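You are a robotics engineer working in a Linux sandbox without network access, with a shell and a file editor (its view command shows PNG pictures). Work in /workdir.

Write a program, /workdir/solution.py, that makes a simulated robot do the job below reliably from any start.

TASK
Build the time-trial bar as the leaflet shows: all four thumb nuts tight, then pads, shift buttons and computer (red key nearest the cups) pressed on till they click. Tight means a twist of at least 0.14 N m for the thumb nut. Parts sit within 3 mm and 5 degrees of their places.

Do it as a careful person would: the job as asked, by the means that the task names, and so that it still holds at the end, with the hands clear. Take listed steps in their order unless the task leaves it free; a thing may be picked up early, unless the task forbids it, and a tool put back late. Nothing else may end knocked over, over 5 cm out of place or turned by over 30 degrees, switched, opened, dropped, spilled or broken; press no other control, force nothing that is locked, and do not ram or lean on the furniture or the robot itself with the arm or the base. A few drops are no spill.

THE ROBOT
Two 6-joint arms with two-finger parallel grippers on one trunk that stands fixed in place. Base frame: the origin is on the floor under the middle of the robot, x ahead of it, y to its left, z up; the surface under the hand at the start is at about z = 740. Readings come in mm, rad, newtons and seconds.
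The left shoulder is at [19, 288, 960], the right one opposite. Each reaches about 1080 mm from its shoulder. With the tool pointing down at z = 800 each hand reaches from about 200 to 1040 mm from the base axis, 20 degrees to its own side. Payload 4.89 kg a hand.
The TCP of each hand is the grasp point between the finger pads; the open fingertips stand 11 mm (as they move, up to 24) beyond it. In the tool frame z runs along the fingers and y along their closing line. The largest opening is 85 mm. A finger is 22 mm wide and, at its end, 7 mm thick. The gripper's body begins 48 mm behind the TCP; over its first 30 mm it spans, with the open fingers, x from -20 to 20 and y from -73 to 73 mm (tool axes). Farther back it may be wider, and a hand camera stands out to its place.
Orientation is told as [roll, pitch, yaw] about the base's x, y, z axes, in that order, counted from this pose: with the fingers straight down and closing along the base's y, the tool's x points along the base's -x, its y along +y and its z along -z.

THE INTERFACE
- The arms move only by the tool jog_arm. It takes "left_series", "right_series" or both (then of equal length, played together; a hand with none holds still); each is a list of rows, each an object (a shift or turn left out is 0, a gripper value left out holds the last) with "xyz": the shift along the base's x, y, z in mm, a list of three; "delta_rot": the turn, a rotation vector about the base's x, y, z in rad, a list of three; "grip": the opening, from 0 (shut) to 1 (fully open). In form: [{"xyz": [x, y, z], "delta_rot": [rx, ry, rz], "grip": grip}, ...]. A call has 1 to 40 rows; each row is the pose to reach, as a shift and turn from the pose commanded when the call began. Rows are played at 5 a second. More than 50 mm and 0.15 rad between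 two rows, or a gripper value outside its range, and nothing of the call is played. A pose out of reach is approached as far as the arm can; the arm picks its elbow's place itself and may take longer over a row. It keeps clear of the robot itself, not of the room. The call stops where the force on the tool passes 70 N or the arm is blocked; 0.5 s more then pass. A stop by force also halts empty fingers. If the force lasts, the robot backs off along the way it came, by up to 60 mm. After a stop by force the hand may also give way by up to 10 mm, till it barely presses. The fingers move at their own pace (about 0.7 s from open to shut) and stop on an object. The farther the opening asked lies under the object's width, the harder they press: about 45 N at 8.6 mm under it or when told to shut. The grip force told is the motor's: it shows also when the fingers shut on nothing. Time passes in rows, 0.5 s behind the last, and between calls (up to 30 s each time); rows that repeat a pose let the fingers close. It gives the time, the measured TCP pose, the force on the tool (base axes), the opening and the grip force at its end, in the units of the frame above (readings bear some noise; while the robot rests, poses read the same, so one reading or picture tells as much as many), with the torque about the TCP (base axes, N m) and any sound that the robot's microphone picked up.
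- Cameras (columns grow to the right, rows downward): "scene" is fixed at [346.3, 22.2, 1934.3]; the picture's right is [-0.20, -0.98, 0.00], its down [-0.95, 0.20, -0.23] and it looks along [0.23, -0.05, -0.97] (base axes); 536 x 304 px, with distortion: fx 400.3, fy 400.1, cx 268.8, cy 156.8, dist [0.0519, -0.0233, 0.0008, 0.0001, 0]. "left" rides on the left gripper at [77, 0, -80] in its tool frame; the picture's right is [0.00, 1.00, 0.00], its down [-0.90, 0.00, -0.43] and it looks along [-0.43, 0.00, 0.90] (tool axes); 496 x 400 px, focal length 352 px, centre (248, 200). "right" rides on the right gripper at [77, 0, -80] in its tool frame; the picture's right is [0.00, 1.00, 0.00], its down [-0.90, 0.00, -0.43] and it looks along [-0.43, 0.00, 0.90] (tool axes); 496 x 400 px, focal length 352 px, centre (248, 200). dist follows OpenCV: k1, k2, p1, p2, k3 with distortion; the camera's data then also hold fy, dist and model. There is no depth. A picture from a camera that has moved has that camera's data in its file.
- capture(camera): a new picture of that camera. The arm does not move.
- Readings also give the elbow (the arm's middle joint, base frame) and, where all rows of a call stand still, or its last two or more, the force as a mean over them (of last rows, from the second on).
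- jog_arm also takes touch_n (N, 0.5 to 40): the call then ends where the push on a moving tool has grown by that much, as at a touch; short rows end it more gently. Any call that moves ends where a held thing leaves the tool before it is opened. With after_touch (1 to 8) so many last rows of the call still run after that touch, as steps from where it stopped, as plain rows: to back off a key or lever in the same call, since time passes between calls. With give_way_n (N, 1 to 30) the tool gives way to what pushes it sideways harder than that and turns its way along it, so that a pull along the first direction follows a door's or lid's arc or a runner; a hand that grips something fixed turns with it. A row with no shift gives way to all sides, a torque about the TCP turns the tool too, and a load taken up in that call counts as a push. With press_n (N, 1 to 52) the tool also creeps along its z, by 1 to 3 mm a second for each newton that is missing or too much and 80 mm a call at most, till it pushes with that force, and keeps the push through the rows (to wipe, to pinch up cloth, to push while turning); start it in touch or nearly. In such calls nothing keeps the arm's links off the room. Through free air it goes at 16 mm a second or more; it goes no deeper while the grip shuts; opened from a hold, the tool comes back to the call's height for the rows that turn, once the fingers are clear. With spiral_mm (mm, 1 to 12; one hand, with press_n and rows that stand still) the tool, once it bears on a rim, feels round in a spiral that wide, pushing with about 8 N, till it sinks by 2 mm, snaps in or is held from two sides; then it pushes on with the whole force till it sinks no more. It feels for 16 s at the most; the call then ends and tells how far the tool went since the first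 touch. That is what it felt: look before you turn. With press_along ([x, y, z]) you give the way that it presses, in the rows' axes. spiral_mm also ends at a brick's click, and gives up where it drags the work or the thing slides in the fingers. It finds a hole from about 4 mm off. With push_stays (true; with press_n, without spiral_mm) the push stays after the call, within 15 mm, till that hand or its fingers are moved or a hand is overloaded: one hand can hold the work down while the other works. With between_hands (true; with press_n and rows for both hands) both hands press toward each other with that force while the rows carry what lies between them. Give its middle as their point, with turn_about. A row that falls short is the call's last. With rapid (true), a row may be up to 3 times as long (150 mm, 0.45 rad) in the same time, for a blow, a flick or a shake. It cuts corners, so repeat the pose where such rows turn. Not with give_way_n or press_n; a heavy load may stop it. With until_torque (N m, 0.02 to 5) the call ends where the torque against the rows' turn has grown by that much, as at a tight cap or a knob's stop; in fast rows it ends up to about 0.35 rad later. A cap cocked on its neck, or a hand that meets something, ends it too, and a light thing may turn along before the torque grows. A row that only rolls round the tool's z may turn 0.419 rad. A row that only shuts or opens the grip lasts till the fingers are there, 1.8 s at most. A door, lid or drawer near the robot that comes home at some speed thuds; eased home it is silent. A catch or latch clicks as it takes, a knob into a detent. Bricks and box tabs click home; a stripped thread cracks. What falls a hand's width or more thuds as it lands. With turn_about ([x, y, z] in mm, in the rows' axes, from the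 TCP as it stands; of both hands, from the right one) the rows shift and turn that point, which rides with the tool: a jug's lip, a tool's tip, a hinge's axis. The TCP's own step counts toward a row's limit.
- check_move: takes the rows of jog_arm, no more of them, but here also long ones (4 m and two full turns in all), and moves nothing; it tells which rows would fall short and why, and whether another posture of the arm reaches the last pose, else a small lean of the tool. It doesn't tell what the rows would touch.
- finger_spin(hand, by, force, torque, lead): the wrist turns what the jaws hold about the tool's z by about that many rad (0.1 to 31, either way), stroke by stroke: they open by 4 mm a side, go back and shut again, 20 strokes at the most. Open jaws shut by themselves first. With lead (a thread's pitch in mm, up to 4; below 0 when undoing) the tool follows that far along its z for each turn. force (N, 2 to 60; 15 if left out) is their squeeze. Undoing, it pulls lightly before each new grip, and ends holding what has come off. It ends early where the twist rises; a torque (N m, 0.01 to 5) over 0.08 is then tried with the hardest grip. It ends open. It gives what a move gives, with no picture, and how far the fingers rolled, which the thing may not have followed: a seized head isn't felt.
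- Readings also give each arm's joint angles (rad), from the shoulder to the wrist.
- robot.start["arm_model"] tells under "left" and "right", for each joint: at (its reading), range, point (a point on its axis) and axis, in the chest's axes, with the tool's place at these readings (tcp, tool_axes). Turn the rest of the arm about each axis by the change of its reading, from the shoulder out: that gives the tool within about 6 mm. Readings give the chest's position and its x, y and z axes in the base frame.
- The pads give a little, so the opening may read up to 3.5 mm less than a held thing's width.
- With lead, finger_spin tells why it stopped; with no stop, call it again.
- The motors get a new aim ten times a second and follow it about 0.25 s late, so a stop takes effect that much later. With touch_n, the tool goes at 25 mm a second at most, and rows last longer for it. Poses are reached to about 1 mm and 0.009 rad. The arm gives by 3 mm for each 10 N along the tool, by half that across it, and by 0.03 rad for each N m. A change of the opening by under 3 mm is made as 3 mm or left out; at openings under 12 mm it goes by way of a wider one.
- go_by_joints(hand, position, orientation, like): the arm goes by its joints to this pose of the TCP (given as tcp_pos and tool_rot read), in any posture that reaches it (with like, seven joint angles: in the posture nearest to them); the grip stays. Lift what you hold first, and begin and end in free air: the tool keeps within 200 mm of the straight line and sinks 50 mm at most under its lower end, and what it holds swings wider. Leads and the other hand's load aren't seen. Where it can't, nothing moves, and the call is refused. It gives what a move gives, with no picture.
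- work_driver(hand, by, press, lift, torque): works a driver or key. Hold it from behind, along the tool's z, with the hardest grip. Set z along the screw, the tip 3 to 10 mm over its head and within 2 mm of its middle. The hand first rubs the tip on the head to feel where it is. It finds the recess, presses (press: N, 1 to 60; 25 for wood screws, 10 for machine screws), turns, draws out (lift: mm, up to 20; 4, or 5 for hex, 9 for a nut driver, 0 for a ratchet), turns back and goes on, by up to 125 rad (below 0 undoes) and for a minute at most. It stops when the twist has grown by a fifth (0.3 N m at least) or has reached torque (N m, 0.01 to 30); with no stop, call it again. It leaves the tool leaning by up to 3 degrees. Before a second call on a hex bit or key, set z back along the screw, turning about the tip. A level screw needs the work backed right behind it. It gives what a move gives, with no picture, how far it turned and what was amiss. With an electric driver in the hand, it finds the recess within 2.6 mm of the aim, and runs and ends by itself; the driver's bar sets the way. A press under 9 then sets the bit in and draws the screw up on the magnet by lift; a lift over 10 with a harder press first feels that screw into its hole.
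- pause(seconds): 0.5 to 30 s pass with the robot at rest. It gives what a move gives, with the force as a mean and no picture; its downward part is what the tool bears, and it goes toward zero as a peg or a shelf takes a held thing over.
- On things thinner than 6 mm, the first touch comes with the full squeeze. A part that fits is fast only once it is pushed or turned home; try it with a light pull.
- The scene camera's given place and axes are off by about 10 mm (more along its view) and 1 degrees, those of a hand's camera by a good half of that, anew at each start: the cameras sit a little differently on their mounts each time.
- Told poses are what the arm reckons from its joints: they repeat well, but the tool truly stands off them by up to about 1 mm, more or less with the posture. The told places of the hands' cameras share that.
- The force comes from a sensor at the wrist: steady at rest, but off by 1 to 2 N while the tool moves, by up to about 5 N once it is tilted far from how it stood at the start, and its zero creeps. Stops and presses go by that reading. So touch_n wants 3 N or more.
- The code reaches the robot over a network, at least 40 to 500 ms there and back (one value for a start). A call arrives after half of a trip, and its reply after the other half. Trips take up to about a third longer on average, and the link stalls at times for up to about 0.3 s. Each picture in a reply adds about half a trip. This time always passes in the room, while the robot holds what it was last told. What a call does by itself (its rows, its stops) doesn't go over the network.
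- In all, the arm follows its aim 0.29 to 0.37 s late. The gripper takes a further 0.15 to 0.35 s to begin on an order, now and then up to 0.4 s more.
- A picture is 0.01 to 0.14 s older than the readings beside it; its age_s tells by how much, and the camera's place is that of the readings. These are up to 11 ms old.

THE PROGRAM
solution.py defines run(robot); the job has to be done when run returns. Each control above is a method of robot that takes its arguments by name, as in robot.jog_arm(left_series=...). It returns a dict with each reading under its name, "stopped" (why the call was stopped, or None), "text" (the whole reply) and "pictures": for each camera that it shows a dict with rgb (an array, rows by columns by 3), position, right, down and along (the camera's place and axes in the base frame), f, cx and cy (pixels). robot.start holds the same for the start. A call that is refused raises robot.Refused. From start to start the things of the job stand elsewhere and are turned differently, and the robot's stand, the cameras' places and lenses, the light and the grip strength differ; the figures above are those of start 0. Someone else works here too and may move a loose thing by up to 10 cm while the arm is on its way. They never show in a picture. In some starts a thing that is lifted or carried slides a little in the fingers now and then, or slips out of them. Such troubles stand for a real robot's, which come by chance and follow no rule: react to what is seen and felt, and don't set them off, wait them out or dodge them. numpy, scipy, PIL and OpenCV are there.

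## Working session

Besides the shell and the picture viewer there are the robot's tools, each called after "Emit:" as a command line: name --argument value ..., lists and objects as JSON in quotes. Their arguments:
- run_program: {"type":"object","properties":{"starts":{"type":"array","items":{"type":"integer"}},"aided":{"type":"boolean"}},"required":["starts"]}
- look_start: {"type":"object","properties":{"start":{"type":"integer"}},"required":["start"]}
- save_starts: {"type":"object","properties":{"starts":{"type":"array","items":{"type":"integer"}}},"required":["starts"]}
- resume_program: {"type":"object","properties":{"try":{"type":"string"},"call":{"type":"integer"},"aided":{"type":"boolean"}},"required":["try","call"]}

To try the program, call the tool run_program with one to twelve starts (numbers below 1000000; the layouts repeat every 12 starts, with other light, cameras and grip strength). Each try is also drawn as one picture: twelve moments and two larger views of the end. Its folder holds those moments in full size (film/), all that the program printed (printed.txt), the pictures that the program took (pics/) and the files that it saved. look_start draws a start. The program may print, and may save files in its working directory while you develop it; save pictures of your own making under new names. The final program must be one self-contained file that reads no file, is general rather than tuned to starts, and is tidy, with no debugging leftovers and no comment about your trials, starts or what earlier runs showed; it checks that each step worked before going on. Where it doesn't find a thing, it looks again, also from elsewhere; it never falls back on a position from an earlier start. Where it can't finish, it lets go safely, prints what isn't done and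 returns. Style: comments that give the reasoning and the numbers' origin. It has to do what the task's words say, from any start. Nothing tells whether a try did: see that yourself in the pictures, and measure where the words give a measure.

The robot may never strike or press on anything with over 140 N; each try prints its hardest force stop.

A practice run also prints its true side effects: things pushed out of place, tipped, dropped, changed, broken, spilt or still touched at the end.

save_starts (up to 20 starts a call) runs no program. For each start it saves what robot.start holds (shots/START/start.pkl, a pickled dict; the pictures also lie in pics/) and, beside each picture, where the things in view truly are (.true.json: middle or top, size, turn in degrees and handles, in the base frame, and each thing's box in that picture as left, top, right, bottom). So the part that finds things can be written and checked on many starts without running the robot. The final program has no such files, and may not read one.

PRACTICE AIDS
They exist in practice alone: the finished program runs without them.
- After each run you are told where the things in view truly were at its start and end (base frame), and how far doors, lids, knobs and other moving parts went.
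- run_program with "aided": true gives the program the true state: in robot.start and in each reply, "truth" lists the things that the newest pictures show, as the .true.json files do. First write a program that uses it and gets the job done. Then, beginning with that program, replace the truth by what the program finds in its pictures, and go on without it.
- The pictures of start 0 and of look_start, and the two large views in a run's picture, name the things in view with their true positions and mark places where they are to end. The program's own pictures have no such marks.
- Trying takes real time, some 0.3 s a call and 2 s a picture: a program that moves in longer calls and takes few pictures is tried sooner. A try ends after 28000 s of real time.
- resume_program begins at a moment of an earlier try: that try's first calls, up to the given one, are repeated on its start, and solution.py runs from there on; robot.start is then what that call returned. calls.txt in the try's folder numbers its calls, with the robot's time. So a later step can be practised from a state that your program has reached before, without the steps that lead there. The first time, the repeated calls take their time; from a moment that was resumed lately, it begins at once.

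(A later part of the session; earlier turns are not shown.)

```bash
cd /workdir; for r in 043_start116 041_start111 043_start117; do echo == $r; awk '/STEP extension \[ *0\. +-55/{f=1} /STEP thumb nut/{if(f==1)f=2} /STEP shift button \[172\. +-55/{f=3} /STEP computer/{f=4} f==1||f==3' runs/$r/log.txt | grep "STEP\|line up\|lowered\|felt\|let go\|seated\|take\|press" | sed 's/  */ /g; s/\[ /[/g; s/ \]/]/g' | cut -c1-150 | tail -32; done
```

```text
== 043_start116
[383 792s] take extension right hold[38.0, 0.0, 6.0] tilt 12.09 room 7.62 1
[394 816s] line up [-0.65 0.37 18.67] [0.24 -0.22 0.1] stand [0.02 -0.42 -0.02] [0.09 0.05 0.09]
[396 818s] line up [0.05 -0.38 0.18] [0.11 -0.02 0.25] stand [-0.17 -0.93 -0.21] [0.09 0.05 0.08]
[397 822s] lowered 24.60 [-0.2 0.1 -3.7] 
[398 841s] felt -1.10 [6.8 12.6 -4.2] None 
[398 841s] let go [-0.58 0.47 -1.1] [0.31 -0.42 1.65]
[403 848s] seated 0.91 [0.19 0.13 2.48] [-0.13 2.47 1.25]
[403 848s] STEP cup [0. 55. 130.]
[409 868s] take cup left hold[0.0, 39.0, 15.0] tilt 14.44 room 6.22 1
[442 926s] take cup left hold[0.0, -39.0, 15.0] tilt 14.49 room 6.23 1
[477 995s] take cup left hold[0.0, 39.0, 15.0] tilt 14.43 room 6.22 1
[488 1013s] line up [0.18 -0.12 18.54] [-0.05 0.55 -0.29] stand [-0.55 -0.22 -0.11] [0.01 -0.12 -0.01]
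[490 1015s] line up [-0.57 0.04 -0.09] [0.17 0.23 -0.04] stand [-0.28 -0.22 -0.37] [0.01 -0.13 0.01]
[494 1020s] line up [0.23 -0.07 0.79] [-0.2 -0.1 0.14] stand [-0.27 -0.21 -0.14] [-0. -0.12 -0.01]
[495 1025s] lowered -0.35 [0.3 -1.2 1.2] 
[495 1025s] let go [-0.13 0.52 -0.35] [-0.41 0.11 0.13]
[498 1028s] seated 0.99 [0.62 -0.01 0.11] [-0.18 -0.03 0.16]
[498 1028s] STEP cup [0. -55. 130.]
[506 1048s] take cup right hold[0.0, -39.0, 15.0] tilt 14.51 room 6.22 1
[517 1067s] line up [-0.2 1.78 14.36] [0.98 -0.46 -0.27] stand [-0.35 0.19 0.1] [-0.02 -0.13 0.09]
[521 1072s] line up [-0.22 -0.3 0.41] [-0.07 -0.22 0.18] stand [-0.09 0.28 -0.23] [-0.05 -0.11 0.11]
[522 1076s] lowered -3.00 [-0.4 -0.2 2.4] 
[522 1076s] let go [-0.49 -0.3 -3.] [0.17 -0.01 0.09]
[525 1080s] seated 0.87 [0.49 -0.82 -1.21] [-0.72 -0.33 0.48]
[785 2190s] STEP shift button [172. -55. 197.]
[789 2197s] take shift button left hold[0, 0, 15] tilt 12.03 room 6.59 1
[800 2215s] line up [-0.94 0.31 19.05] [-0.07 0.14 0.03] stand [-0.01 -0.23 -0.02] [0.01 0. -0.01]
[802 2217s] line up [0.17 0.26 -0.77] [-0.32 0.22 -0.03] stand [-0.04 0.11 -0.09] [0.01 0.01 -0.]
[803 2221s] lowered 9.33 [1. -0.9 1.1] 
[804 2227s] felt 0.34 [1.5 -1.6 1.3] stopped in row 3 (left hand): it sank and bears again, or is held from two sides; the commanded pose is now th sn
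[804 2227s] let go [1.15 3.26 0.34] [-0.37 -0.22 -0.12]
[807 2230s] seated 0.31 [0.14 0.51 -1.59] [-0.27 0.8 -0.03]
== 041_start111
[819 1724s] lowered 1.12 [0. 0. 1.] 
[819 1724s] let go [0.09 0.31 1.12] [-0.07 0.17 -0.2]
[822 1727s] seated 0.94 [-0.09 0.07 3.23] [0.81 3.03 -0.1]
[822 1727s] STEP cup [0. 55. 130.]
[830 1744s] take cup left hold[0.0, 39.0, 15.0] tilt 14.50 room 6.23 1
[864 1812s] take cup left hold[0.0, 39.0, 15.0] tilt 14.55 room 6.23 1
[875 1828s] line up [0.45 -0.11 19.09] [-0.19 0.08 -0.06] stand [-0.42 0.01 -0.1] [0.04 -0.14 -0.03]
[881 1835s] line up [0.07 -0.19 0.13] [0.09 0.28 0.05] stand [-0.26 0.06 -0.12] [0.02 -0.13 -0.]
[882 1839s] lowered -1.16 [-2.2 1. 0.] 
[882 1839s] let go [0.49 0.02 -1.16] [0.07 0.13 -0.01]
[885 1842s] seated 0.97 [0.01 0.23 0.24] [-0.08 -0.05 -0.05]
[885 1842s] STEP cup [0. -55. 130.]
[893 1860s] take cup right hold[0.0, 39.0, 15.0] tilt 18.69 room 4.94 1
[948 2029s] take cup right hold[-28.0, 39.0, 15.0] tilt 18.72 room 4.93 1
[968 2074s] take cup right hold[0.0, -39.0, 15.0] tilt 14.45 room 6.23 1
[979 2090s] line up [0.47 -0.72 18.39] [-0.27 0.01 -0.34] stand [-0.18 0.13 0.03] [0. -0.12 0.09]
[982 2092s] line up [0.25 -0.17 0.5] [-0.1 0.02 -0.23] stand [-0.32 0.17 0.09] [0.01 -0.08 0.05]
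[983 2096s] lowered -0.81 [-0.4 0.9 1.8] 
[983 2096s] let go [0.01 -0.2 -0.81] [0.01 0.01 -0.31]
[986 2099s] seated 0.88 [0.12 -0.43 0.15] [-0. -0.03 -0.16]
[1778 4170s] STEP shift button [172. -55. 197.]
[1852 4303s] take shift button left hold[0, 0, 15] tilt 36.00 room 7.50 1
[1890 4416s] take shift button left hold[0, 0, 15] tilt 23.98 room 7.50 1
[1924 4505s] take shift button left hold[0, 0, 15] tilt 23.49 room 7.50 1
[1962 4597s] take shift button left hold[0, 0, 15] tilt 12.06 room 7.50 1
[1973 4614s] line up [0.46 0.16 18.61] [-0.16 0.06 0.02] stand [-0.05 -0.14 -0.04] [0. -0.01 0.01]
[1978 4619s] line up [-0.8 0.4 -0.64] [-0.11 -0.23 0.13] stand [-0.15 0. -0.03] [0. -0.01 -0.01]
[1980 4621s] line up [0.2 0.14 0.31] [-0.03 -0.2 0.28] stand [-0.11 -0.08 0.01] [-0. 0. 0.]
[1981 4624s] lowered 8.91 [-0.1 0.1 1.3] 
[1982 4630s] felt 0.01 [0.1 0.3 1.8] stopped in row 3 (left hand): it sank and bears again, or is held from two sides; the commanded pose is now th sn
[1982 4630s] let go [3.04 -1.39 0.01] [-0.07 0.11 0.15]
[1985 4633s] seated 0.96 [-0.71 3.58 1.] [-0.06 -0.21 0.04]
== 043_start117
[376 585s] line up [-0.88 0.13 19.11] [0.06 0.61 -0.36] stand [0.05 -0.02 0.09] [-0.04 0.02 0.03]
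[380 589s] line up [0.11 -0.02 0.19] [-0.24 0.09 0.08] stand [0.07 -0.04 0.12] [-0.06 0.01 0.04]
[381 593s] lowered 1.06 [-0.8 1.1 2.2] 
[381 593s] let go [-0.15 0.34 1.06] [-0.26 0.34 0.02]
[385 596s] seated 0.96 [-0.93 0.11 4.43] [-0.49 2.91 0.35]
[385 596s] STEP cup [0. 55. 130.]
[393 611s] take cup left hold[0.0, -39.0, 15.0] tilt 14.38 room 6.22 1
[404 626s] line up [-0.61 0.33 18.88] [-0.08 -0.37 0.28] stand [0.18 -0.39 0.22] [0.06 0.21 0.01]
[408 630s] line up [0.52 0.02 -0.13] [0.15 -0.11 -0.05] stand [0.4 -0.24 0.23] [0.06 0.24 0.01]
[412 633s] line up [0.32 0.05 -0.1] [-0.15 -0.05 0.03] stand [0.29 -0.15 0.21] [0.06 0.21 0.03]
[413 637s] lowered -0.40 [0.2 -0.4 0.9] 
[413 637s] let go [0.23 -0.77 -0.4] [-0.15 -0.07 -0.05]
[416 640s] seated 0.98 [0.47 -0.29 0.58] [-0.04 -0.03 0.04]
[416 640s] STEP cup [0. -55. 130.]
[424 652s] take cup right hold[0.0, 39.0, 15.0] tilt 14.44 room 6.22 1
[435 668s] line up [0.88 0.07 18.93] [-0.11 0.22 -0.08] stand [-0.08 -0.42 0.33] [0.06 -0.14 0.05]
[437 670s] line up [-0.04 0.31 -0.2] [0.03 0.18 0.] stand [-0.38 -0.56 0.41] [0.1 -0.21 0.05]
[438 673s] lowered -0.39 [-0.4 1. 0.7] 
[438 673s] let go [-0.04 0.4 -0.39] [-0.11 0.08 -0.04]
[441 676s] seated 1.00 [0.33 0.3 0.24] [0.04 -0.05 0.12]
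[744 1702s] STEP shift button [172. -55. 197.]
[750 1713s] take shift button right hold[0, 0, 15] tilt 24.05 room 7.50 1
[761 1728s] line up [0.27 0.01 18.94] [0.21 -0.19 0.08] stand [-0. -0. 0.] [0. 0. 0.]
[763 1729s] line up [-0.35 0.24 0.36] [0.19 0.12 0.17] stand [-0. -0. 0.] [0. 0. 0.]
[765 1731s] line up [0.37 -0.26 1.19] [-0.04 -0.05 0.2] stand [-0. -0. 0.] [0. 0. 0.]
[771 1737s] line up [-0.06 0.33 0.32] [-0.05 -0.02 0.08] stand [-0. -0. 0.] [0. 0. 0.]
[772 1740s] lowered 1.30 [-0.6 1. 0.1] 
[773 1742s] press 12 198.22 [-3.7 1.3 11.4] 
[774 1744s] press 20 198.04 [-3.7 1. 19.9] 
[775 1746s] press 28 196.85 [-4.3 0.8 27.5] snap
[775 1746s] let go [-0.21 0.8 -0.15] [0.22 -0.62 0.07]
[782 1753s] seated 0.98 [-0.54 1. 0.91] [0.12 -0.27 0.02]
```

```bash
cd /workdir && ls && wc -l src/*.py && cat src/i_build.py
```

```text
__pycache__
ba.py
cal005.npy
cal005b.npy
cal12.pkl
camp.py
dev.py
drops.py
dry.py
e1.py
e100.py
e101.py
e102.py
e103.py
e104.py
e2.py
e3.py
e4.py
ed.py
exp.py
exp_camp.py
exp_cm.py
exp_drop.py
exp_inj.py
exp_t.py
exp_until.py
final.py
final_042.py
fitdev.py
lg.sh
lib0.py
make.py
mont.py
ms.py
o1.txt
o2.txt
pics
pics.py
rect.py
replay.py
resume.txt
runs
seg.sh
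shots
solution.py
src
src_bak_020
src_bak_025
src_bak_030
src_bak_034
src_bak_036
src_bak_040
src_bak_042
start0
survey_test.py
sv.py
t1.py
t10.py
t2.py
t20.py
t21.py
t22.py
t23.py
t24.py
t25.py
t26.py
t27.py
t28.py
t29.py
t3.py
t30.py
t31.py
t32.py
t33.py
t34.py
t35.py
t36.py
t37.py
t38.py
t39.py
t4.py
t40.py
t41.py
t42.py
t43.py
t44.py
t45.py
t46.py
t47.py
t5.py
t50.py
t51.py
t52.py
t53.py
t54.py
t55.py
t56.py
t57.py
t6.py
t60.py
t61.py
t62.py
t63.py
t64.py
t65.py
t7.py
t70.py
t71.py
t72.py
t73.py
t74.py
t75.py
t76.py
t77.py
t78.py
t79.py
t8.py
t80.py
t81.py
t82.py
t83.py
t84.py
t9.py
t90.py
t91.py
t92.py
t93.py
t94.py
t95.py
t96.py
t97.py
t98.py
t99.py
until.txt
v
wrapper.py
   276 src/a_geom.py
   259 src/b_models.py
   239 src/c_vision.py
   207 src/d_arm.py
   183 src/e_find.py
   283 src/f_plan.py
   211 src/g_scene.py
   232 src/h_look.py
   671 src/i_build.py
  2561 total


# ---------------------------------------------------------------------------------------------
# Building
# ---------------------------------------------------------------------------------------------

TOUCH = 6.0             # N; the force reading wanders by 2 N while the tool moves
TIGHT = 0.22            # N m; half as much again as the 0.14 asked, for the sensor's error
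PITCH = 1.0             # mm; the M6 thread
RUN_DOWN = 25.0         # rad; a nut has 5.5 mm or 35 rad to go, so one that stops sooner than this is jammed
BACK_OFF = 65.0         # mm that the hand draws back from a part that it has let go
EASY_REACH = 820.0      # up to this x a hand can turn and lean every way
HANDY = (500.0, 300.0)  # x and y, to its own side, at which it has most freedom
ELBOW_ROOM = 90.0       # mm round a part within which another may be in the hand's way
ATTEMPTS = 25           # for one seat, with the fetching out of other parts that comes first


@dataclasses.dataclass
class Grasp:
    arm: Arm
    hold: Hold
    held: np.ndarray        # the part's pose in the tool frame
    opening: float
    way_in: list            # waypoints from the grasp outwards, for the empty hand
    way_out: list           # the same for the hand with the part
    room: float


def release_gap(hold):
    """Openings under 12 mm are made by way of a wider one, which may not have room."""
    return np.clip(hold.width + 6, 14, FULL_GAP)


def plan_grasp(space, kind, where, tool, hold, winding, least=2.0):
    """The grasp with the tool at this pose, or None if hand or part would not keep clear."""
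    held, with_part = inv(tool) @ where, space.plus(kind.shape, where)
    for opening in np.minimum((hold.width + 14, release_gap(hold) + 1), FULL_GAP):
        hand = Load(opening)
        room = min(with_part.room([tool], hand) + 0.5, space.room([tool], hand), space.room([tool], Load(hold.width)))
        if room > least and hand.over_table(tool) > least - 1.5 and space.posture([tool]) is not None:
            way_in, load = with_part.way_out(tool, hand, backwards(tool)), Load(hold.width, kind, held)
            way_out = way_in and (space.way_out(tool, load, lifts(tool)) or winding and space.wind_out(tool, load))
            if way_out:
                return Grasp(space.arm, hold, held, opening, way_in, way_out, room)
    return None


def best_grasp(spaces, kind, where, sequel=None, seating=False, winding=False):
    """The plainest grasp, or None. sequel(arm, hold, held) gives the cost of what follows; None rules it out."""
    def awkwardness(rank, space, tool, hold, pitch):
        twist = abs(wrap(yaw_of(tool) - np.pi))
        return 3 * (rank + space.arm.balks_near(tool)) + 4 * pitch + 0.3 * twist + (not hold.seats)

    options = [(awkwardness(rank, space, tool, hold, pitch), space, tool, hold)
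               for rank, space in enumerate(spaces) for tool, hold, pitch in grasps(kind, where)
               if not seating or hold.seats and pitch <= kind.lean]
    best, least = None, np.inf
    for cost, space, tool, hold in sorted(options, key=lambda option: option[0]):
        if cost >= least:
            break
        grasp = plan_grasp(space, kind, where, tool, hold, winding)
        further = None if grasp is None else sequel(space.arm, hold, grasp.held) if sequel else 0
        if further is not None:
            if winding or not sequel:
                return grasp
            cost += further + 0.4 * max(0, 8 - grasp.room) + 0.5 * (len(grasp.way_out) > 1)
            if cost < least:
                best, least = grasp, cost
    return best


class Laying(NamedTuple):
    """A way to set a part down."""
    cost: float
    rest: np.ndarray        # its pose on the plane z = 0
    on_flank: bool


def layings(kind, held):
    """The ways to set down a part that is held so, the best first.

    The fingers lean by 60 degrees at most. A fallen part that doesn't come upright so is turned
    as far as it goes and left to topple, or else stood on its flank for a second go.
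    """
    fingers = held[2, :3]
    askew, axis = np.arccos(np.clip(-fingers[2], -1, 1)), unit(np.cross(-TOP, fingers))
    ways = [Laying(15 * tilt, kind.lying(Rotation.from_rotvec(tilt * axis).apply(-TOP)), False)
            for tilt in np.unique(np.maximum(askew - np.radians((60, 48, 36, 24)), 0))]
    flank = kind.flank(fingers)
    if flank is not None and flank @ fingers > 0.5 and fingers[2] > 0:
        ways.append(Laying(10, kind.lying(flank), True))
    return sorted(ways, key=lambda way: way.cost)


def can_right(spaces, kind, where):
    """Whether a part on its flank can be pinched with the fingers within 56 degrees of its own downward way."""
    return any(plan_grasp(space, kind, where, tool, hold, False)
               for tool, hold, _ in grasps(kind, where) if tool[:3, 2] @ where[:3, 2] < -0.55 for space in spaces)


def pressure_points(kind, where):
    """Points on a part's top that lie well inside its footprint, so that a push doesn't tip it; the middle first."""
    skin = apply(where, kind.skin)
    foot = skin[skin[:, 2] < skin[:, 2].min() + 1.5]
    middle, tops = (foot.min(0) + foot.max(0)) / 2, []
    for place in [middle, *(0.3 * middle + 0.7 * foot[np.argmax(foot[:, :2] @ way)] for way in circle(1, n=8))]:
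        column = place + np.outer(np.arange(100, 0, -0.5), (0, 0, 1))
        inside = column[kind.shape.distance(apply(inv(where), column), 1.0) < 0]
        if len(inside) and all(norm(inside[0] - top) > 8 for top in tops):
            tops.append(inside[0])
    return tops


class Slide(NamedTuple):
    """A move of the shut fingertips that takes a part along."""
    arm: Arm
    outside: np.ndarray     # the tool's pose in free air
    start: np.ndarray       # and just short of the part
    by: np.ndarray
    back: np.ndarray        # the shift that takes the hand out again
    on_top: bool            # whether they press on its top, or else push it from behind


def plan_slide(spaces, kind, where):
    """How a part can be slid to where there is room to pinch it, or None."""
    hand, points, middle = Load(0), apply(where, kind.skin), middle_of(kind.shape, where)
    all_axes = leanings((0, 20, -20, 35, -35, 45, -45, 52, -52, 60, 65), 10)
    need, alone = min(2.0, spaces[0].distance(points, 3) - 0.5), Space(spaces[0].arm, [(kind.shape, where)])

    def usable(tools):
        tools = [tool for tool in tools if hand.over_table(tool) > 1.5 and spaces[0].room([tool], hand) > 3]
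        options = [(space, tool) for tool in tools for space in spaces if space.posture([tool]) is not None]
        return sorted(options, key=lambda option: option[0].arm.balks_near(option[1]))

    @functools.cache
    def behind(angle):
        # The end of a leaning finger overhangs its lowest corner by up to 16 mm.
        way = heading(angle)
        point = np.r_[(middle + way * (((points - middle) @ way).min() - 16))[:2], TABLE_Z + 2.5]
        return usable(touching(point, axes) for axes in all_axes if axes[:, 2] @ way > 0.7)

    def slides(on_top, angle, by):
        for space, tool in above if on_top else behind(angle):
            # On a sloping top the fingertips touch sooner than at the point aimed at.
            starts = (shifted(tool, (0, 0, z)) for z in (range(3, 21, 3) if on_top else [0]))
            start = next((each for each in starts if alone.room([each], hand) > 1), None)
            way_in = (start is not None and space.clear(tool, shifted(tool, by), hand, 3)
                      and space.way_out(start, hand, backwards(tool)))
            way_out = way_in and space.way_out(shifted(start, by), hand, [[(0, 0, 25)], *backwards(tool)])
            if way_out:
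                yield Slide(space.arm, way_in[-1], start, by, (way_out[-1] - shifted(start, by))[:3, 3], on_top)

    above = usable(touching(top, axes) for top in pressure_points(kind, where) for axes in all_axes)
    # The shortest way, and rather towards the robot. The part may lag behind the fingers, so two
    # thirds of the way should do as well. The last resort is any move at all, and a fresh look.
    # The round parts are rather pushed low down, as a drag on their tops may tip them.
    sides = (False, True) if kind.symmetry == ROUND else (True, False)
    for shares, on_top in itertools.product(((0.67, 1), (1,), ()), sides):
        lengths = (25, 45, 70, 110, 160) if shares else (70, 45, 35, 25)
        for length, angle in itertools.product(lengths, sorted(range(0, 360, 15), key=lambda a: abs(a - 180))):
            by = length * heading(angle)
            if all(spaces[0].distance(points + s * by, 3) >= need for s in np.linspace(0, 1, 16)):
                slide = next(slides(on_top, angle, by), None)
                if slide and all(best_grasp(spaces, kind, shifted(where, s * by)) for s in shares):
                    return slide
    return None


class Builder(Lookout):
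    def __init__(self, robot):
        super().__init__(robot)
        self.carried = None     # the part in the hand and its grasp
        self.taken = None       # that part's pose in the tool frame as it was picked up

    # ---- Choosing ----

    def seat_turn(self, arm, kind, seat, hold, held):
        """The turn of the seat at which the hand fits best, with its cost; None if there is none."""
        filled = [(k, s) for k in KINDS[:KINDS.index(kind) + 1] for s in k.seats if s is not seat]
        space, options = self.scene.space_with(arm, filled), []
        for turned in kind.alike(seat):
            tool = arm.stand @ turned @ inv(held)
            # With the camera on the robot's side the studs and the holes show best.
            options.append((abs(wrap(yaw_of(tool) - np.pi)), turned, tool))
        for cost, turned, tool in sorted(options, key=lambda option: option[0]):
            over = shifted(tool, (0, 0, kind.hover - seat[2, 3]))
            # The fingers fit between pad and cup with 1 mm to spare, so no room is asked for.
            if (space.posture([over, tool, tool @ pose((0, 0, -BACK_OFF))]) is not None
                    and space.room([tool], Load(release_gap(hold))) > -1):
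                return cost, turned
        return None

    def seating_grasp(self, kind, seat, spaces, where):
        def sequel(arm, hold, held):
            turn = self.seat_turn(arm, kind, seat, hold, held)
            return 2 * turn[0] if turn else None
        return best_grasp(spaces, kind, where, sequel, seating=True) if tilt_of(where) < 0.1 else None

    def spaces(self, part, near=None):
        return [self.scene.space(arm, part) for arm in self.arms_for(part.middle if near is None else near[:3, 3])]

    def shut_in(self, part, also=()):
        """Whether the bar, as built and with these seats filled too, leaves no way to pinch the part."""
        filled = [(p.kind, p.seat) for p in self.scene.parts if p.seat is not None] + list(also)
        spaces = [self.scene.space_with(arm, filled) for arm in self.arms_for(part.middle)]
        return best_grasp(spaces, part.kind, part.pose) is None

    def spots(self, part, near, blocked=None):
        """Some upright poses on free table from which the part will be easy to take, the nearest first.

        They are well away from the other part, if one is blocked by it.
        """
        scene, kind, arm = self.scene, part.kind, self.arms[0]
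        space = scene.space(arm, part)
        low, high = scene.low + 60, np.minimum(scene.high - 60, (EASY_REACH, np.inf))
        places = grid(*(np.arange(a, b, 30) for a, b in zip(low, high)))
        # The ground round the bar is kept free, as the hand needs it.
        offset = abs(apply(inv(arm.stand), level(places, TABLE_Z))[:, :2] - (50, 0))
        places = places[np.any(offset > (170, 260), axis=1) & (offset[:, 1] < 450)]
        seat = next(s for s in kind.seats if not any(p.seat is s for p in scene.parts))
        found, tried, count = [], 0, ROUND / kind.symmetry + 2
        if part.fell:
            # Turning a part over takes a far lean.
            near, count = np.multiply(HANDY, (1, np.copysign(1, near[1]))), 3 * count
        for x, y in places[norm(places - near[:2]).argsort()]:
            for yaw in np.arange(0, 2 * np.pi / kind.symmetry, np.pi / 4):
                where = flat(x, y, TABLE_Z, yaw) @ pose((-kind.shape.bounds[:, 0].mean(), 0, 0))
                points = apply(where, kind.skin)
                if (np.all(points[:, :2] > low - 20) and space.distance(points, 31) > 30
                        and (blocked is None or blocked.distance(points) > ELBOW_ROOM + 10)):
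                    tried += 1
                    spaces = [scene.space_ahead(each, part) for each in self.arms_for(where[:3, 3])]
                    if self.seating_grasp(kind, seat, spaces, where):
                        found.append(where)
            if len(found) >= count or tried > 100:
                break
        return found

    def spot_for(self, arm, part, spots, hold, held, any_way=True):
        """The laying and the tool pose that set the part down on the first spot where the hand fits; or None."""
        kind, space = part.kind, self.scene.space(arm, part)
        hand, load = Load(min(release_gap(hold) + 4, FULL_GAP)), Load(hold.width, kind, held)
        for laying in layings(kind, held)[:None if any_way else 1]:
            for spot in spots:
                tools = [where @ laying.rest @ inv(held) for where in kind.alike(spot)]
                for tool in sorted(tools, key=lambda tool: gap_between(arm.aim, tool)[1]):
                    # Where the part has been turned over or has slid, the fingers may touch down first by a little.
                    if (hand.over_table(tool) > -8 and space.posture([tool]) is not None
< truncated lines 396-520 >
...ots, grasp.hold, grasp.held) or (None, None)
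        if tool is None:
            raise Trouble(f"there is no free spot for the {part.kind.name}")
        self.carry(shifted(tool, (0, 0, 50)))
        free = arm.read("force")
        arm.play([shifted(tool, (0, 0, z)) for z in (*range(45, 9, -5), *np.arange(8, -15, -1.5))], touch_n=4)
        self.check_hold()
        part, where = self.let_go(free)
        note("  set down", where)
        if laying.on_flank:
            # Pictures of a flat part on its edge hardly tell its top from its underside, so that is kept in mind.
            part.pose = tool @ grasp.held
        elif part.fell or tilt_of(where) > 0.15:
            part.fell = True
            part.lose(where[:3, 3])
        else:
            part.pose = flat(*where[:2, 3], TABLE_Z, yaw_of(where))
        self.draw_back(arm)

    def set_aside(self, part, winding=False, blocked=None):
        """Moves a part to where it is easy to take. Returns False if no hand can get at it."""
        spots = self.spots(part, part.middle, blocked)

        def sequel(arm, hold, held):
            found = self.spot_for(arm, part, spots, hold, held, any_way=part.fell)
            return found and found[0].cost

        grasp = best_grasp(self.spaces(part), part.kind, part.pose, sequel, winding=winding)
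        note("set aside", part.kind.name, part.pose, len(spots), grasp is not None)
        if grasp and self.take(part, grasp):
            self.set_down(spots)
        return grasp is not None

    def slide(self, part):
        """Slides a part out of a corner. Returns False if no fingertip can get at it."""
        plan = plan_slide(self.spaces(part), part.kind, part.pose)
        note("drag", part.kind.name, part.pose, plan and (plan[0].name, plan[2], plan[3], plan[5]))
        if plan is None:
            return False
        arm, before = plan.arm, part.middle
        arm.balks.append(plan.start)        # if the part is still there next time, this way was no good
        if self.inspect(arm, part, plan.outside):
            outside, start = (shifted(tool, (part.middle - before) * [1, 1, 0]) for tool in (plan.outside, plan.start))
            self.reach_in(arm, outside, start, 0)
            if plan.on_top:
                arm.play([shifted(start, (0, 0, -z)) for z in range(1, 8)], touch_n=4)
            feel = {"press_n": 8, "press_along": [0, 0, -1]} if plan.on_top else {"touch_n": 2 * TOUCH}
            arm.play([arm.aim] * 4 + arm.rows_through([shifted(arm.aim, plan.by)], 3), **feel)
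            note("  dragged", inv(shifted(start, plan.by)) @ arm.tool, arm.read("force"), arm.reading["stopped"])
            part.pose, end = shifted(part.pose, plan.by), at_height(arm.aim, start[2, 3])
            arm.travel(arm.rows_through([end, shifted(end, plan.back)], 6))
            if part.kind.symmetry == ROUND:
                part.fell = True        # it may have tipped or rolled
                part.lose(part.middle)
            else:
                self.inspect(arm, part)
        return True

    def work_free(self, part):
        """Does one thing towards making a part easy to take. Returns False if there is none."""
        if self.set_aside(part) or self.shut_in(part) and (self.set_aside(part, winding=True) or self.slide(part)):
            return True
        gaps = {p: part.distance(apply(p.pose, p.kind.skin)) for p in self.scene.loose() if p is not part}
        neighbours = [p for p in sorted(gaps, key=gaps.get) if gaps[p] < ELBOW_ROOM]
        return any(self.set_aside(p, blocked=part) for p in neighbours) or self.slide(part)

    # ---- Mounting ----

    def line_up(self, seat, turned):
        """Brings the part 3 mm over its entry, by pictures that show it together with the stand."""
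        part, grasp = self.carried
        arm, kind, stand = grasp.arm, part.kind, grasp.arm.stand
        over, planned = at_height(turned, kind.entry + 3), grasp.held
        for look in range(4):
            view = self.measure_hold()
            others = [(kind.shape, view.tool @ grasp.held)] + self.scene.built(arm)[1:]
            stand, _ = fit(STAND, arm.stand, [view], others, (1, 1, 0.5, 0.002, 0.002, 0.003), reaches=(4, 2, 1.5))
            off = inv(stand @ over) @ view.tool @ grasp.held
            note("  line up", off, "stand", inv(arm.stand @ over) @ stand @ over)
            keep(view, [(kind.shape, view.tool @ grasp.held), (STAND, stand)], "lineup")
            slid = not close(planned, grasp.held, 3, 0.06)
            if slid and self.seat_turn(arm, kind, seat, grasp.hold, grasp.held) is None:
                raise Trouble(f"the {kind.name} has slid too far in the fingers")
            if look and norm(off[:2, 3]) < 0.4 and close(np.eye(4), off, 1.5, 0.02):
                break
            arm.exactly(stand @ over @ inv(grasp.held))
        return stand

    def height(self, stand):
        """How high the underside of the held part is on the stand."""
        grasp = self.carried[1]
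        return (inv(stand) @ grasp.arm.tool @ grasp.held)[2, 3]

    def lower(self, stand, seat):
        """Lowers the part till it bears, feeling for the way in if it catches. Returns whether it is in."""
        part, grasp = self.carried
        arm, kind = grasp.arm, part.kind
        start, height = arm.aim, self.height(stand)
        # Slowly where it may meet something, as a stop takes 0.3 s.
        levels = [*np.arange(height - 1.3, kind.entry - 3, -1.3), *np.arange(kind.entry - 3, seat[2, 3] + 3, -4)]
        levels += [*np.arange(min(seat[2, 3] + 3, levels[-1] - 1.3), seat[2, 3] - 5, -1.3)]
        arm.play([shifted(start, (0, 0, z - height)) for z in levels], touch_n=TOUCH)
        self.check_hold()
        note("  lowered", self.height(stand) - seat[2, 3], arm.read("force"), arm.heard)
        if self.height(stand) > seat[2, 3] + kind.proud or kind.fastening == "screw":
            arm.play([arm.aim] * 3, press_n=12, spiral_mm=3, press_along=[0, 0, -1])
            self.check_hold()
            note("  felt", self.height(stand) - seat[2, 3], arm.read("force"), arm.reading["stopped"], arm.heard)
        return self.height(stand) <= seat[2, 3] + kind.proud

    def spin(self, arm, way, torque):
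        """Spins the nut between the fingers down (way 1) or up (-1). Returns why that ended, and how far it went."""
        rolled = 0.0
        for _ in range(5):
            reading = arm.call("finger_spin", hand=arm.name, by=31 * way, lead=PITCH * way, torque=torque)
            rolled += abs(reading["fingers rolled"])
            note("  spin", rolled, arm.tool[2, 3] - TABLE_Z, reading["stopped"], arm.heard)
            if reading["stopped"]:
                break
        return reading["stopped"] or "", rolled

    def screw_tight(self, arm):
        """Returns whether the nut came tight at the end of its thread. If not, it is in the fingers again."""
        why, rolled = self.spin(arm, 1, TIGHT)
        if "twist" in why and rolled > RUN_DOWN:
            return True
        self.spin(arm, -1, 3 * TIGHT)
        arm.grip(0)
        self.check_hold()
        return False

    def press_till_click(self, arm, most):
        """Presses harder step by step, so that no more force is used than this fit needs."""
        def clicked():
            return "click" in arm.heard or "snap" in arm.heard

        for force in range(12, most + 1, 8):
            if not clicked():
                arm.play([arm.aim] * 6, press_n=force, press_along=[0, 0, -1])
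                note("  press", force, self.height(arm.stand), arm.read("force"), arm.heard)
        return clicked()

    def press_home(self, free):
        """Returns whether the part has clicked in. If not, it is in the fingers again."""
        part, grasp = self.carried
        arm = grasp.arm
        # Push fits take up to 45 N, but the pinch slips at about that; the rest is done on the part's top.
        if self.press_till_click(arm, 36):
            return True
        arm.relax(free)
        pinch = arm.aim
        over = touching(apply(pinch @ grasp.held, (0, 0, part.kind.shape.bounds[-1, 2] + 4)), pinch[:3, :3])
        arm.move_fingers(release_gap(grasp.hold), over)
        arm.play([shifted(over, (0, 0, -z)) for z in range(1, 9)], touch_n=4)
        if self.press_till_click(arm, 52):
            return True
        arm.travel(arm.rows_through([over], 5))
        arm.move_fingers(release_gap(grasp.hold), pinch)
        self.check_hold()
        return False

    def fasten(self, free):
        part, grasp = self.carried
        if part.kind.fastening == "screw":
            grasp.arm.relax(free)
            return self.screw_tight(grasp.arm)
        return part.kind.fastening == "stack" or self.press_home(free)

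    def sits(self, arm, part):
        """Whether a part shows on its seat, from where the hand is or else from two other sides."""
        kind, where, views = part.kind, arm.stand @ part.seat, []
        for _ in range(3):
            views += self.look_at([arm], kind.shape, where, part, 200, views) if views else [arm.look()]
            belief, fitted = examine(kind.shape, where, views[-1:], self.scene.built(arm, part), (2, 2, 2, 0.02, 0.02, 0.03))
            note("  seated", belief, inv(where) @ fitted)
            keep(views[-1], [(kind.shape, fitted)], "seated")
            if belief > 0.25:
                return True
        return False

    def put_on(self, seat, turned):
        part, grasp = self.carried
        arm, kind = grasp.arm, part.kind
        self.carry(arm.stand @ at_height(turned, kind.hover) @ inv(grasp.held))
        for _ in range(3):
            stand = self.line_up(seat, turned)
            free, arm.heard = arm.read("force"), ""
            if self.lower(stand, turned) and self.fasten(free):
                break
            arm.relax(free)
            arm.travel(arm.rows_through([shifted(arm.aim, (0, 0, kind.entry + 8 - self.height(stand)))], 5))
        else:
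            part.fell = True        # it may be the wrong way up, and is to be looked at afresh
            raise Trouble(f"the {kind.name} doesn't go home on its seat")
        note("  let go", inv(stand @ turned) @ arm.tool @ grasp.held)
        self.let_go(free)
        self.draw_back(arm)
        part.seat = seat
        if not self.sits(arm, part):
            part.seat, part.fell = None, True
            part.lose(arm.tool[:3, 3])
            raise Trouble(f"the {kind.name} doesn't show on its seat")

    def lift_clear(self, arm):
        """Takes the hand straight out and up, as a part that it has let fall may lie anywhere close by."""
        space, load = self.scene.space(arm), self.load() if self.carried else Load(arm.gap)
        way = space.way_out(arm.aim, load, [[(0, 0, 0)]] + (lifts if self.carried else backwards)(arm.aim))
        top = way and space.rise(way[-1], load, OVERHEAD)
        if way and not close(arm.aim, top, 1, 0.01) and arm.reaches([*way, top]):
            arm.travel(arm.rows_through([*way, way[-1], top], 15))

    def recover(self):
        """Gets the hand free and empty after something went wrong."""
        arm = self.busy
        if self.carried:
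            part, grasp = self.carried
            arm.grip(0)
            part.fell |= not grasp.hold.fits(arm.gap)
            grasp.hold = grasp.hold._replace(width=arm.gap)
            if arm.gap < SHUT:
                note("  DROPPED", part.kind.name, inv(arm.stand) @ arm.tool)
                part.lose(arm.tool[:3, 3])
                self.carried = None
        if arm:
            self.lift_clear(arm)
        if self.carried:
            # The nearest spots may be out of this arm's reach.
            places = arm.tool[:3, 3], np.multiply(HANDY, (1, arm.side))
            self.set_down([spot for place in places for spot in self.spots(self.carried[0], place)])

    def mount(self, kind, seat):
        """One try at filling a seat, or at what has to be done first. Returns whether it is filled."""
        scene = self.scene
        for part in scene.missing():
            needed = part.kind is kind and not scene.loose(kind) and part.searches < 3
            if part.pose is None and (part.last is not None or needed):
                self.hunt(part)
        if not scene.loose(kind):
            raise Trouble(f"no {kind.name} is to be found")
        place = apply(self.arms[0].stand, seat[:3, 3] * [1, 5, 1])
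        parts = sorted(scene.loose(kind), key=lambda part: norm(part.middle - place))
        options = ((part, self.seating_grasp(kind, seat, self.spaces(part), part.pose)) for part in parts)
        part, grasp = next((option for option in options if option[1]), (parts[0], None))
        # What this step would shut in is fetched out while that can still be done.
        if any(self.shut_in(p, [(kind, seat)]) and self.work_free(p) for p in scene.loose() if p is not part):
            return False
        if grasp:
            turned = self.seat_turn(grasp.arm, kind, seat, grasp.hold, grasp.held)[1]
            if self.take(part, grasp):
                self.put_on(seat, turned)
        elif not any(self.work_free(each) for each in parts):
            # What is in the way may have been moved since it was seen.
            for part in parts:
                self.inspect(self.arms_for(part.middle)[0], part)
            raise Trouble(f"no hand can get at the {kind.name}")
        return part.seat is seat

    def fill(self, kind, seat):
        for _ in range(ATTEMPTS):
            try:
                self.recover()
                if self.mount(kind, seat):
                    return
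            except Trouble as trouble:
                print(f"Trying again: {trouble}.")
                note("  TROUBLE", trouble, self.busy and (self.busy.tool, self.busy.gap, self.busy.read("force")))
        raise Trouble(f"the {kind.name} could not be mounted")

    def build(self):
        self.survey()
        for kind in KINDS:
            for seat in kind.seats:
                if not any(part.seat is seat for part in self.scene.parts):
                    note("STEP", kind.name, seat[:3, 3])
                    checkpoint(self)
                    self.fill(kind, seat)

    def put_down_here(self):
        """The last resort for a part in the hand: straight down till it bears."""
        if self.carried:
            free = self.busy.read("force")
            self.busy.play(self.busy.rows_through([at_height(self.busy.aim, TABLE_Z)], 4), touch_n=4)
            self.let_go(free)
            self.draw_back(self.busy)

    def withdraw(self):
        if self.busy:
            self.park(self.busy)


def run(robot):
    builder = Builder(robot)
    for stage in (builder.build, builder.recover, builder.put_down_here, builder.withdraw):
        try:
            stage()
        except Trouble as trouble:
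            print(f"Given up: {trouble}.")
    left = [part.kind.name for part in builder.scene.parts if part.seat is None]
    print(f"Not mounted: {', '.join(left)}." if left else "The bar is built.")
```

```bash
cd /workdir && sed -n 235,375p src/i_build.py
```

```text
            if len(found) >= count or tried > 100:
                break
        return found

    def spot_for(self, arm, part, spots, hold, held, any_way=True):
        """The laying and the tool pose that set the part down on the first spot where the hand fits; or None."""
        kind, space = part.kind, self.scene.space(arm, part)
        hand, load = Load(min(release_gap(hold) + 4, FULL_GAP)), Load(hold.width, kind, held)
        for laying in layings(kind, held)[:None if any_way else 1]:
            for spot in spots:
                tools = [where @ laying.rest @ inv(held) for where in kind.alike(spot)]
                for tool in sorted(tools, key=lambda tool: gap_between(arm.aim, tool)[1]):
                    # Where the part has been turned over or has slid, the fingers may touch down first by a little.
                    if (hand.over_table(tool) > -8 and space.posture([tool]) is not None
                            and min(space.room([tool], hand), space.room([tool], load)) > 8
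                            and space.way_out(tool, load, [[(0, 0, 50)]])
                            and space.way_out(tool, hand, backwards(tool)[:1])
                            and (not laying.on_flank or can_right(self.spaces(part, tool), kind, tool @ held))):
                        return laying, tool
        return None

    # ---- Taking and setting down ----

    def load(self):
        part, grasp = self.carried
        return Load(grasp.hold.width, part.kind, grasp.held)

    def check_hold(self):
        part, grasp = self.carried
        if not grasp.hold.fits(grasp.arm.gap):
            raise Trouble(f"the {part.kind.name} is not in the fingers as it should be")

    def reach_in(self, arm, outside, tool, opening):
        """Takes the hand to a pose in free air, then slowly on, feeling for anything in the way."""
        if not self.go(arm, outside, Load(opening), NEAR / 2):
            raise Trouble(f"there is no way for the {arm.name} hand")
        # The arm doesn't act on the last mm of a move, so it settles from a little way off.
        arm.travel([outside @ pose((3, 3, 0), (0, 0, 0.03))] + [outside] * 3)
        if not arm.reaches([tool]):
            raise Trouble(f"the {arm.name} hand can't reach in")
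        free = arm.read("force")
        if arm.play(arm.rows_through([tool], 5), touch_n=TOUCH):
            arm.relax(free)
            if gap_between(tool, arm.tool)[0] > 2.5:
                arm.travel(arm.rows_through([outside], 8))
                # One of the parts round about may have been moved.
                for part in self.scene.loose():
                    if norm(part.middle - tool[:3, 3]) < 170 + part.kind.radius:
                        self.inspect(arm, part)
                raise Trouble(f"the {arm.name} hand met something on its way in")

    def take(self, part, grasp):
        """Picks the part up. Returns False, with nothing touched, if a close look calls for a new plan."""
        arm, kind = grasp.arm, part.kind
        arm.balks.append(part.pose @ inv(grasp.held))       # till the fingers have shut on the part
        if not self.inspect(arm, part, grasp.way_in[-1]):
            return False
        tool = part.pose @ inv(grasp.held)
        grasp = plan_grasp(self.scene.space(arm, part), kind, part.pose, tool, grasp.hold, winding=True, least=1.2)
        if grasp is None:
            return False
        note("  take", kind.name, arm.name, grasp.hold, "tilt", np.degrees(np.pi - tilt_of(tool)), "room", grasp.room, len(grasp.way_out))
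        self.reach_in(arm, grasp.way_in[-1], tool, grasp.opening)
        arm.grip(0)
        note("  gripped", arm.gap, arm.read("grip_force"), arm.read("force"), inv(tool) @ arm.tool)
        if not grasp.hold.fits(arm.gap):
            arm.grip(grasp.opening)
            arm.travel(arm.rows_through(grasp.way_in, 8))
            raise Trouble(f"the fingers didn't shut on the {kind.name}")
        arm.balks.pop()
        # The fingers centre the part; along them it stays where it lay.
        offset = (inv(tool) @ arm.tool)[:3, 3] * [1, 0, 1]
        self.taken = grasp.held = shifted(grasp.held, -offset)
        self.carried, part.held, part.handled = (part, grasp), True, True
        part.fell, part.pose, part.searches = tilt_of(part.pose) > 0.1, None, 0
        # Corners are held for a moment, or the lagging arm would cut them.
        way = [shifted(corner, arm.aim[:3, 3] - tool[:3, 3]) for corner in grasp.way_out for _ in range(3)]
        arm.travel(arm.rows_through(way[:-2], 8))
        self.check_hold()
        return True

    def carry(self, goal):
        part, grasp = self.carried
        if not self.go(grasp.arm, goal, self.load(), NEAR / 2):
            raise Trouble(f"there is no way to carry the {part.kind.name}")
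        self.check_hold()

    def measure_hold(self):
        """Looks how the part sits in the fingers, where it may have slid. Returns the view."""
        part, grasp = self.carried
        view, kind = grasp.arm.look(), part.kind
        pinch = pose(apply(self.taken, grasp.hold.centre))

        def match(slide, freedom, about, reach):
            where, matches = fit(kind.shape, view.tool @ pinch @ slide @ inv(pinch) @ self.taken, [view],
                                 freedom=freedom, reaches=(reach, 0.6 * reach, 3, 2, 2), about=about)
            return support(matches), inv(view.tool) @ where

        # One picture hardly tells the distance of a small part, but the table has fixed its height.
        firm, grasp.held = match(np.eye(4), (1.5, 1.5, 0.15, 0.01, 0.01, 0.02), pose(grasp.hold.centre), 6)
        note("  held", firm, inv(self.taken) @ grasp.held)
        # Given more freedom, any shape matches a little better; only a clear gain tells of a slide.
        bar, best = firm + (0.15 if gap_between(self.taken, grasp.held)[0] < 2 else -0.05), 0.0
        if bar > 0.95:
            return view
        # The pads leave a part free only in their own plane.
        for x, z, pitch in grid((0, -8, 8), (0, 5, 10), (0, -0.15, 0.15, -0.35, 0.35)):
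            guess = pose((x, 0, z), (0, pitch, 0))
            belief, held = match(guess, (10, 1, 10, 0.01, 0.3, 0.015), inv(self.taken) @ pinch, 10)
            if belief > max(best, bar):
                best, grasp.held = belief, held
            if best > 0.8:
                break
        if best: note("  SLID", best, inv(pinch) @ grasp.held @ inv(self.taken) @ pinch)
        if max(best, firm) < 0.5:
            grasp.held = self.taken
            raise Trouble(f"the {kind.name} can't be made out in the fingers")
        slide, self.taken = gap_between(self.taken, grasp.held)[0], grasp.held
        if kind.symmetry == ROUND and slide > 2:
            raise Trouble(f"the {kind.name} has slid in the fingers")
        return view

    def let_go(self, free):
        """Eases off and opens the fingers just enough. Returns the part and its pose."""
        part, grasp = self.carried
        arm = grasp.arm
        arm.relax(free)
        where = arm.tool @ grasp.held
        arm.grip(max(arm.gap, release_gap(grasp.hold)))
        self.carried, part.held = None, False
        return part, where

    def draw_back(self, arm):
        arm.travel(arm.rows_through([arm.aim @ pose((0, 0, -25))], 8) + [arm.aim @ pose((0, 0, -BACK_OFF))])

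    def set_down(self, spots):
        part, grasp = self.carried
        arm = grasp.arm
        laying, tool = self.spot_for(arm, part, spots, grasp.hold, grasp.held) or (None, None)
        if tool is None:
            raise Trouble(f"there is no free spot for the {part.kind.name}")
```

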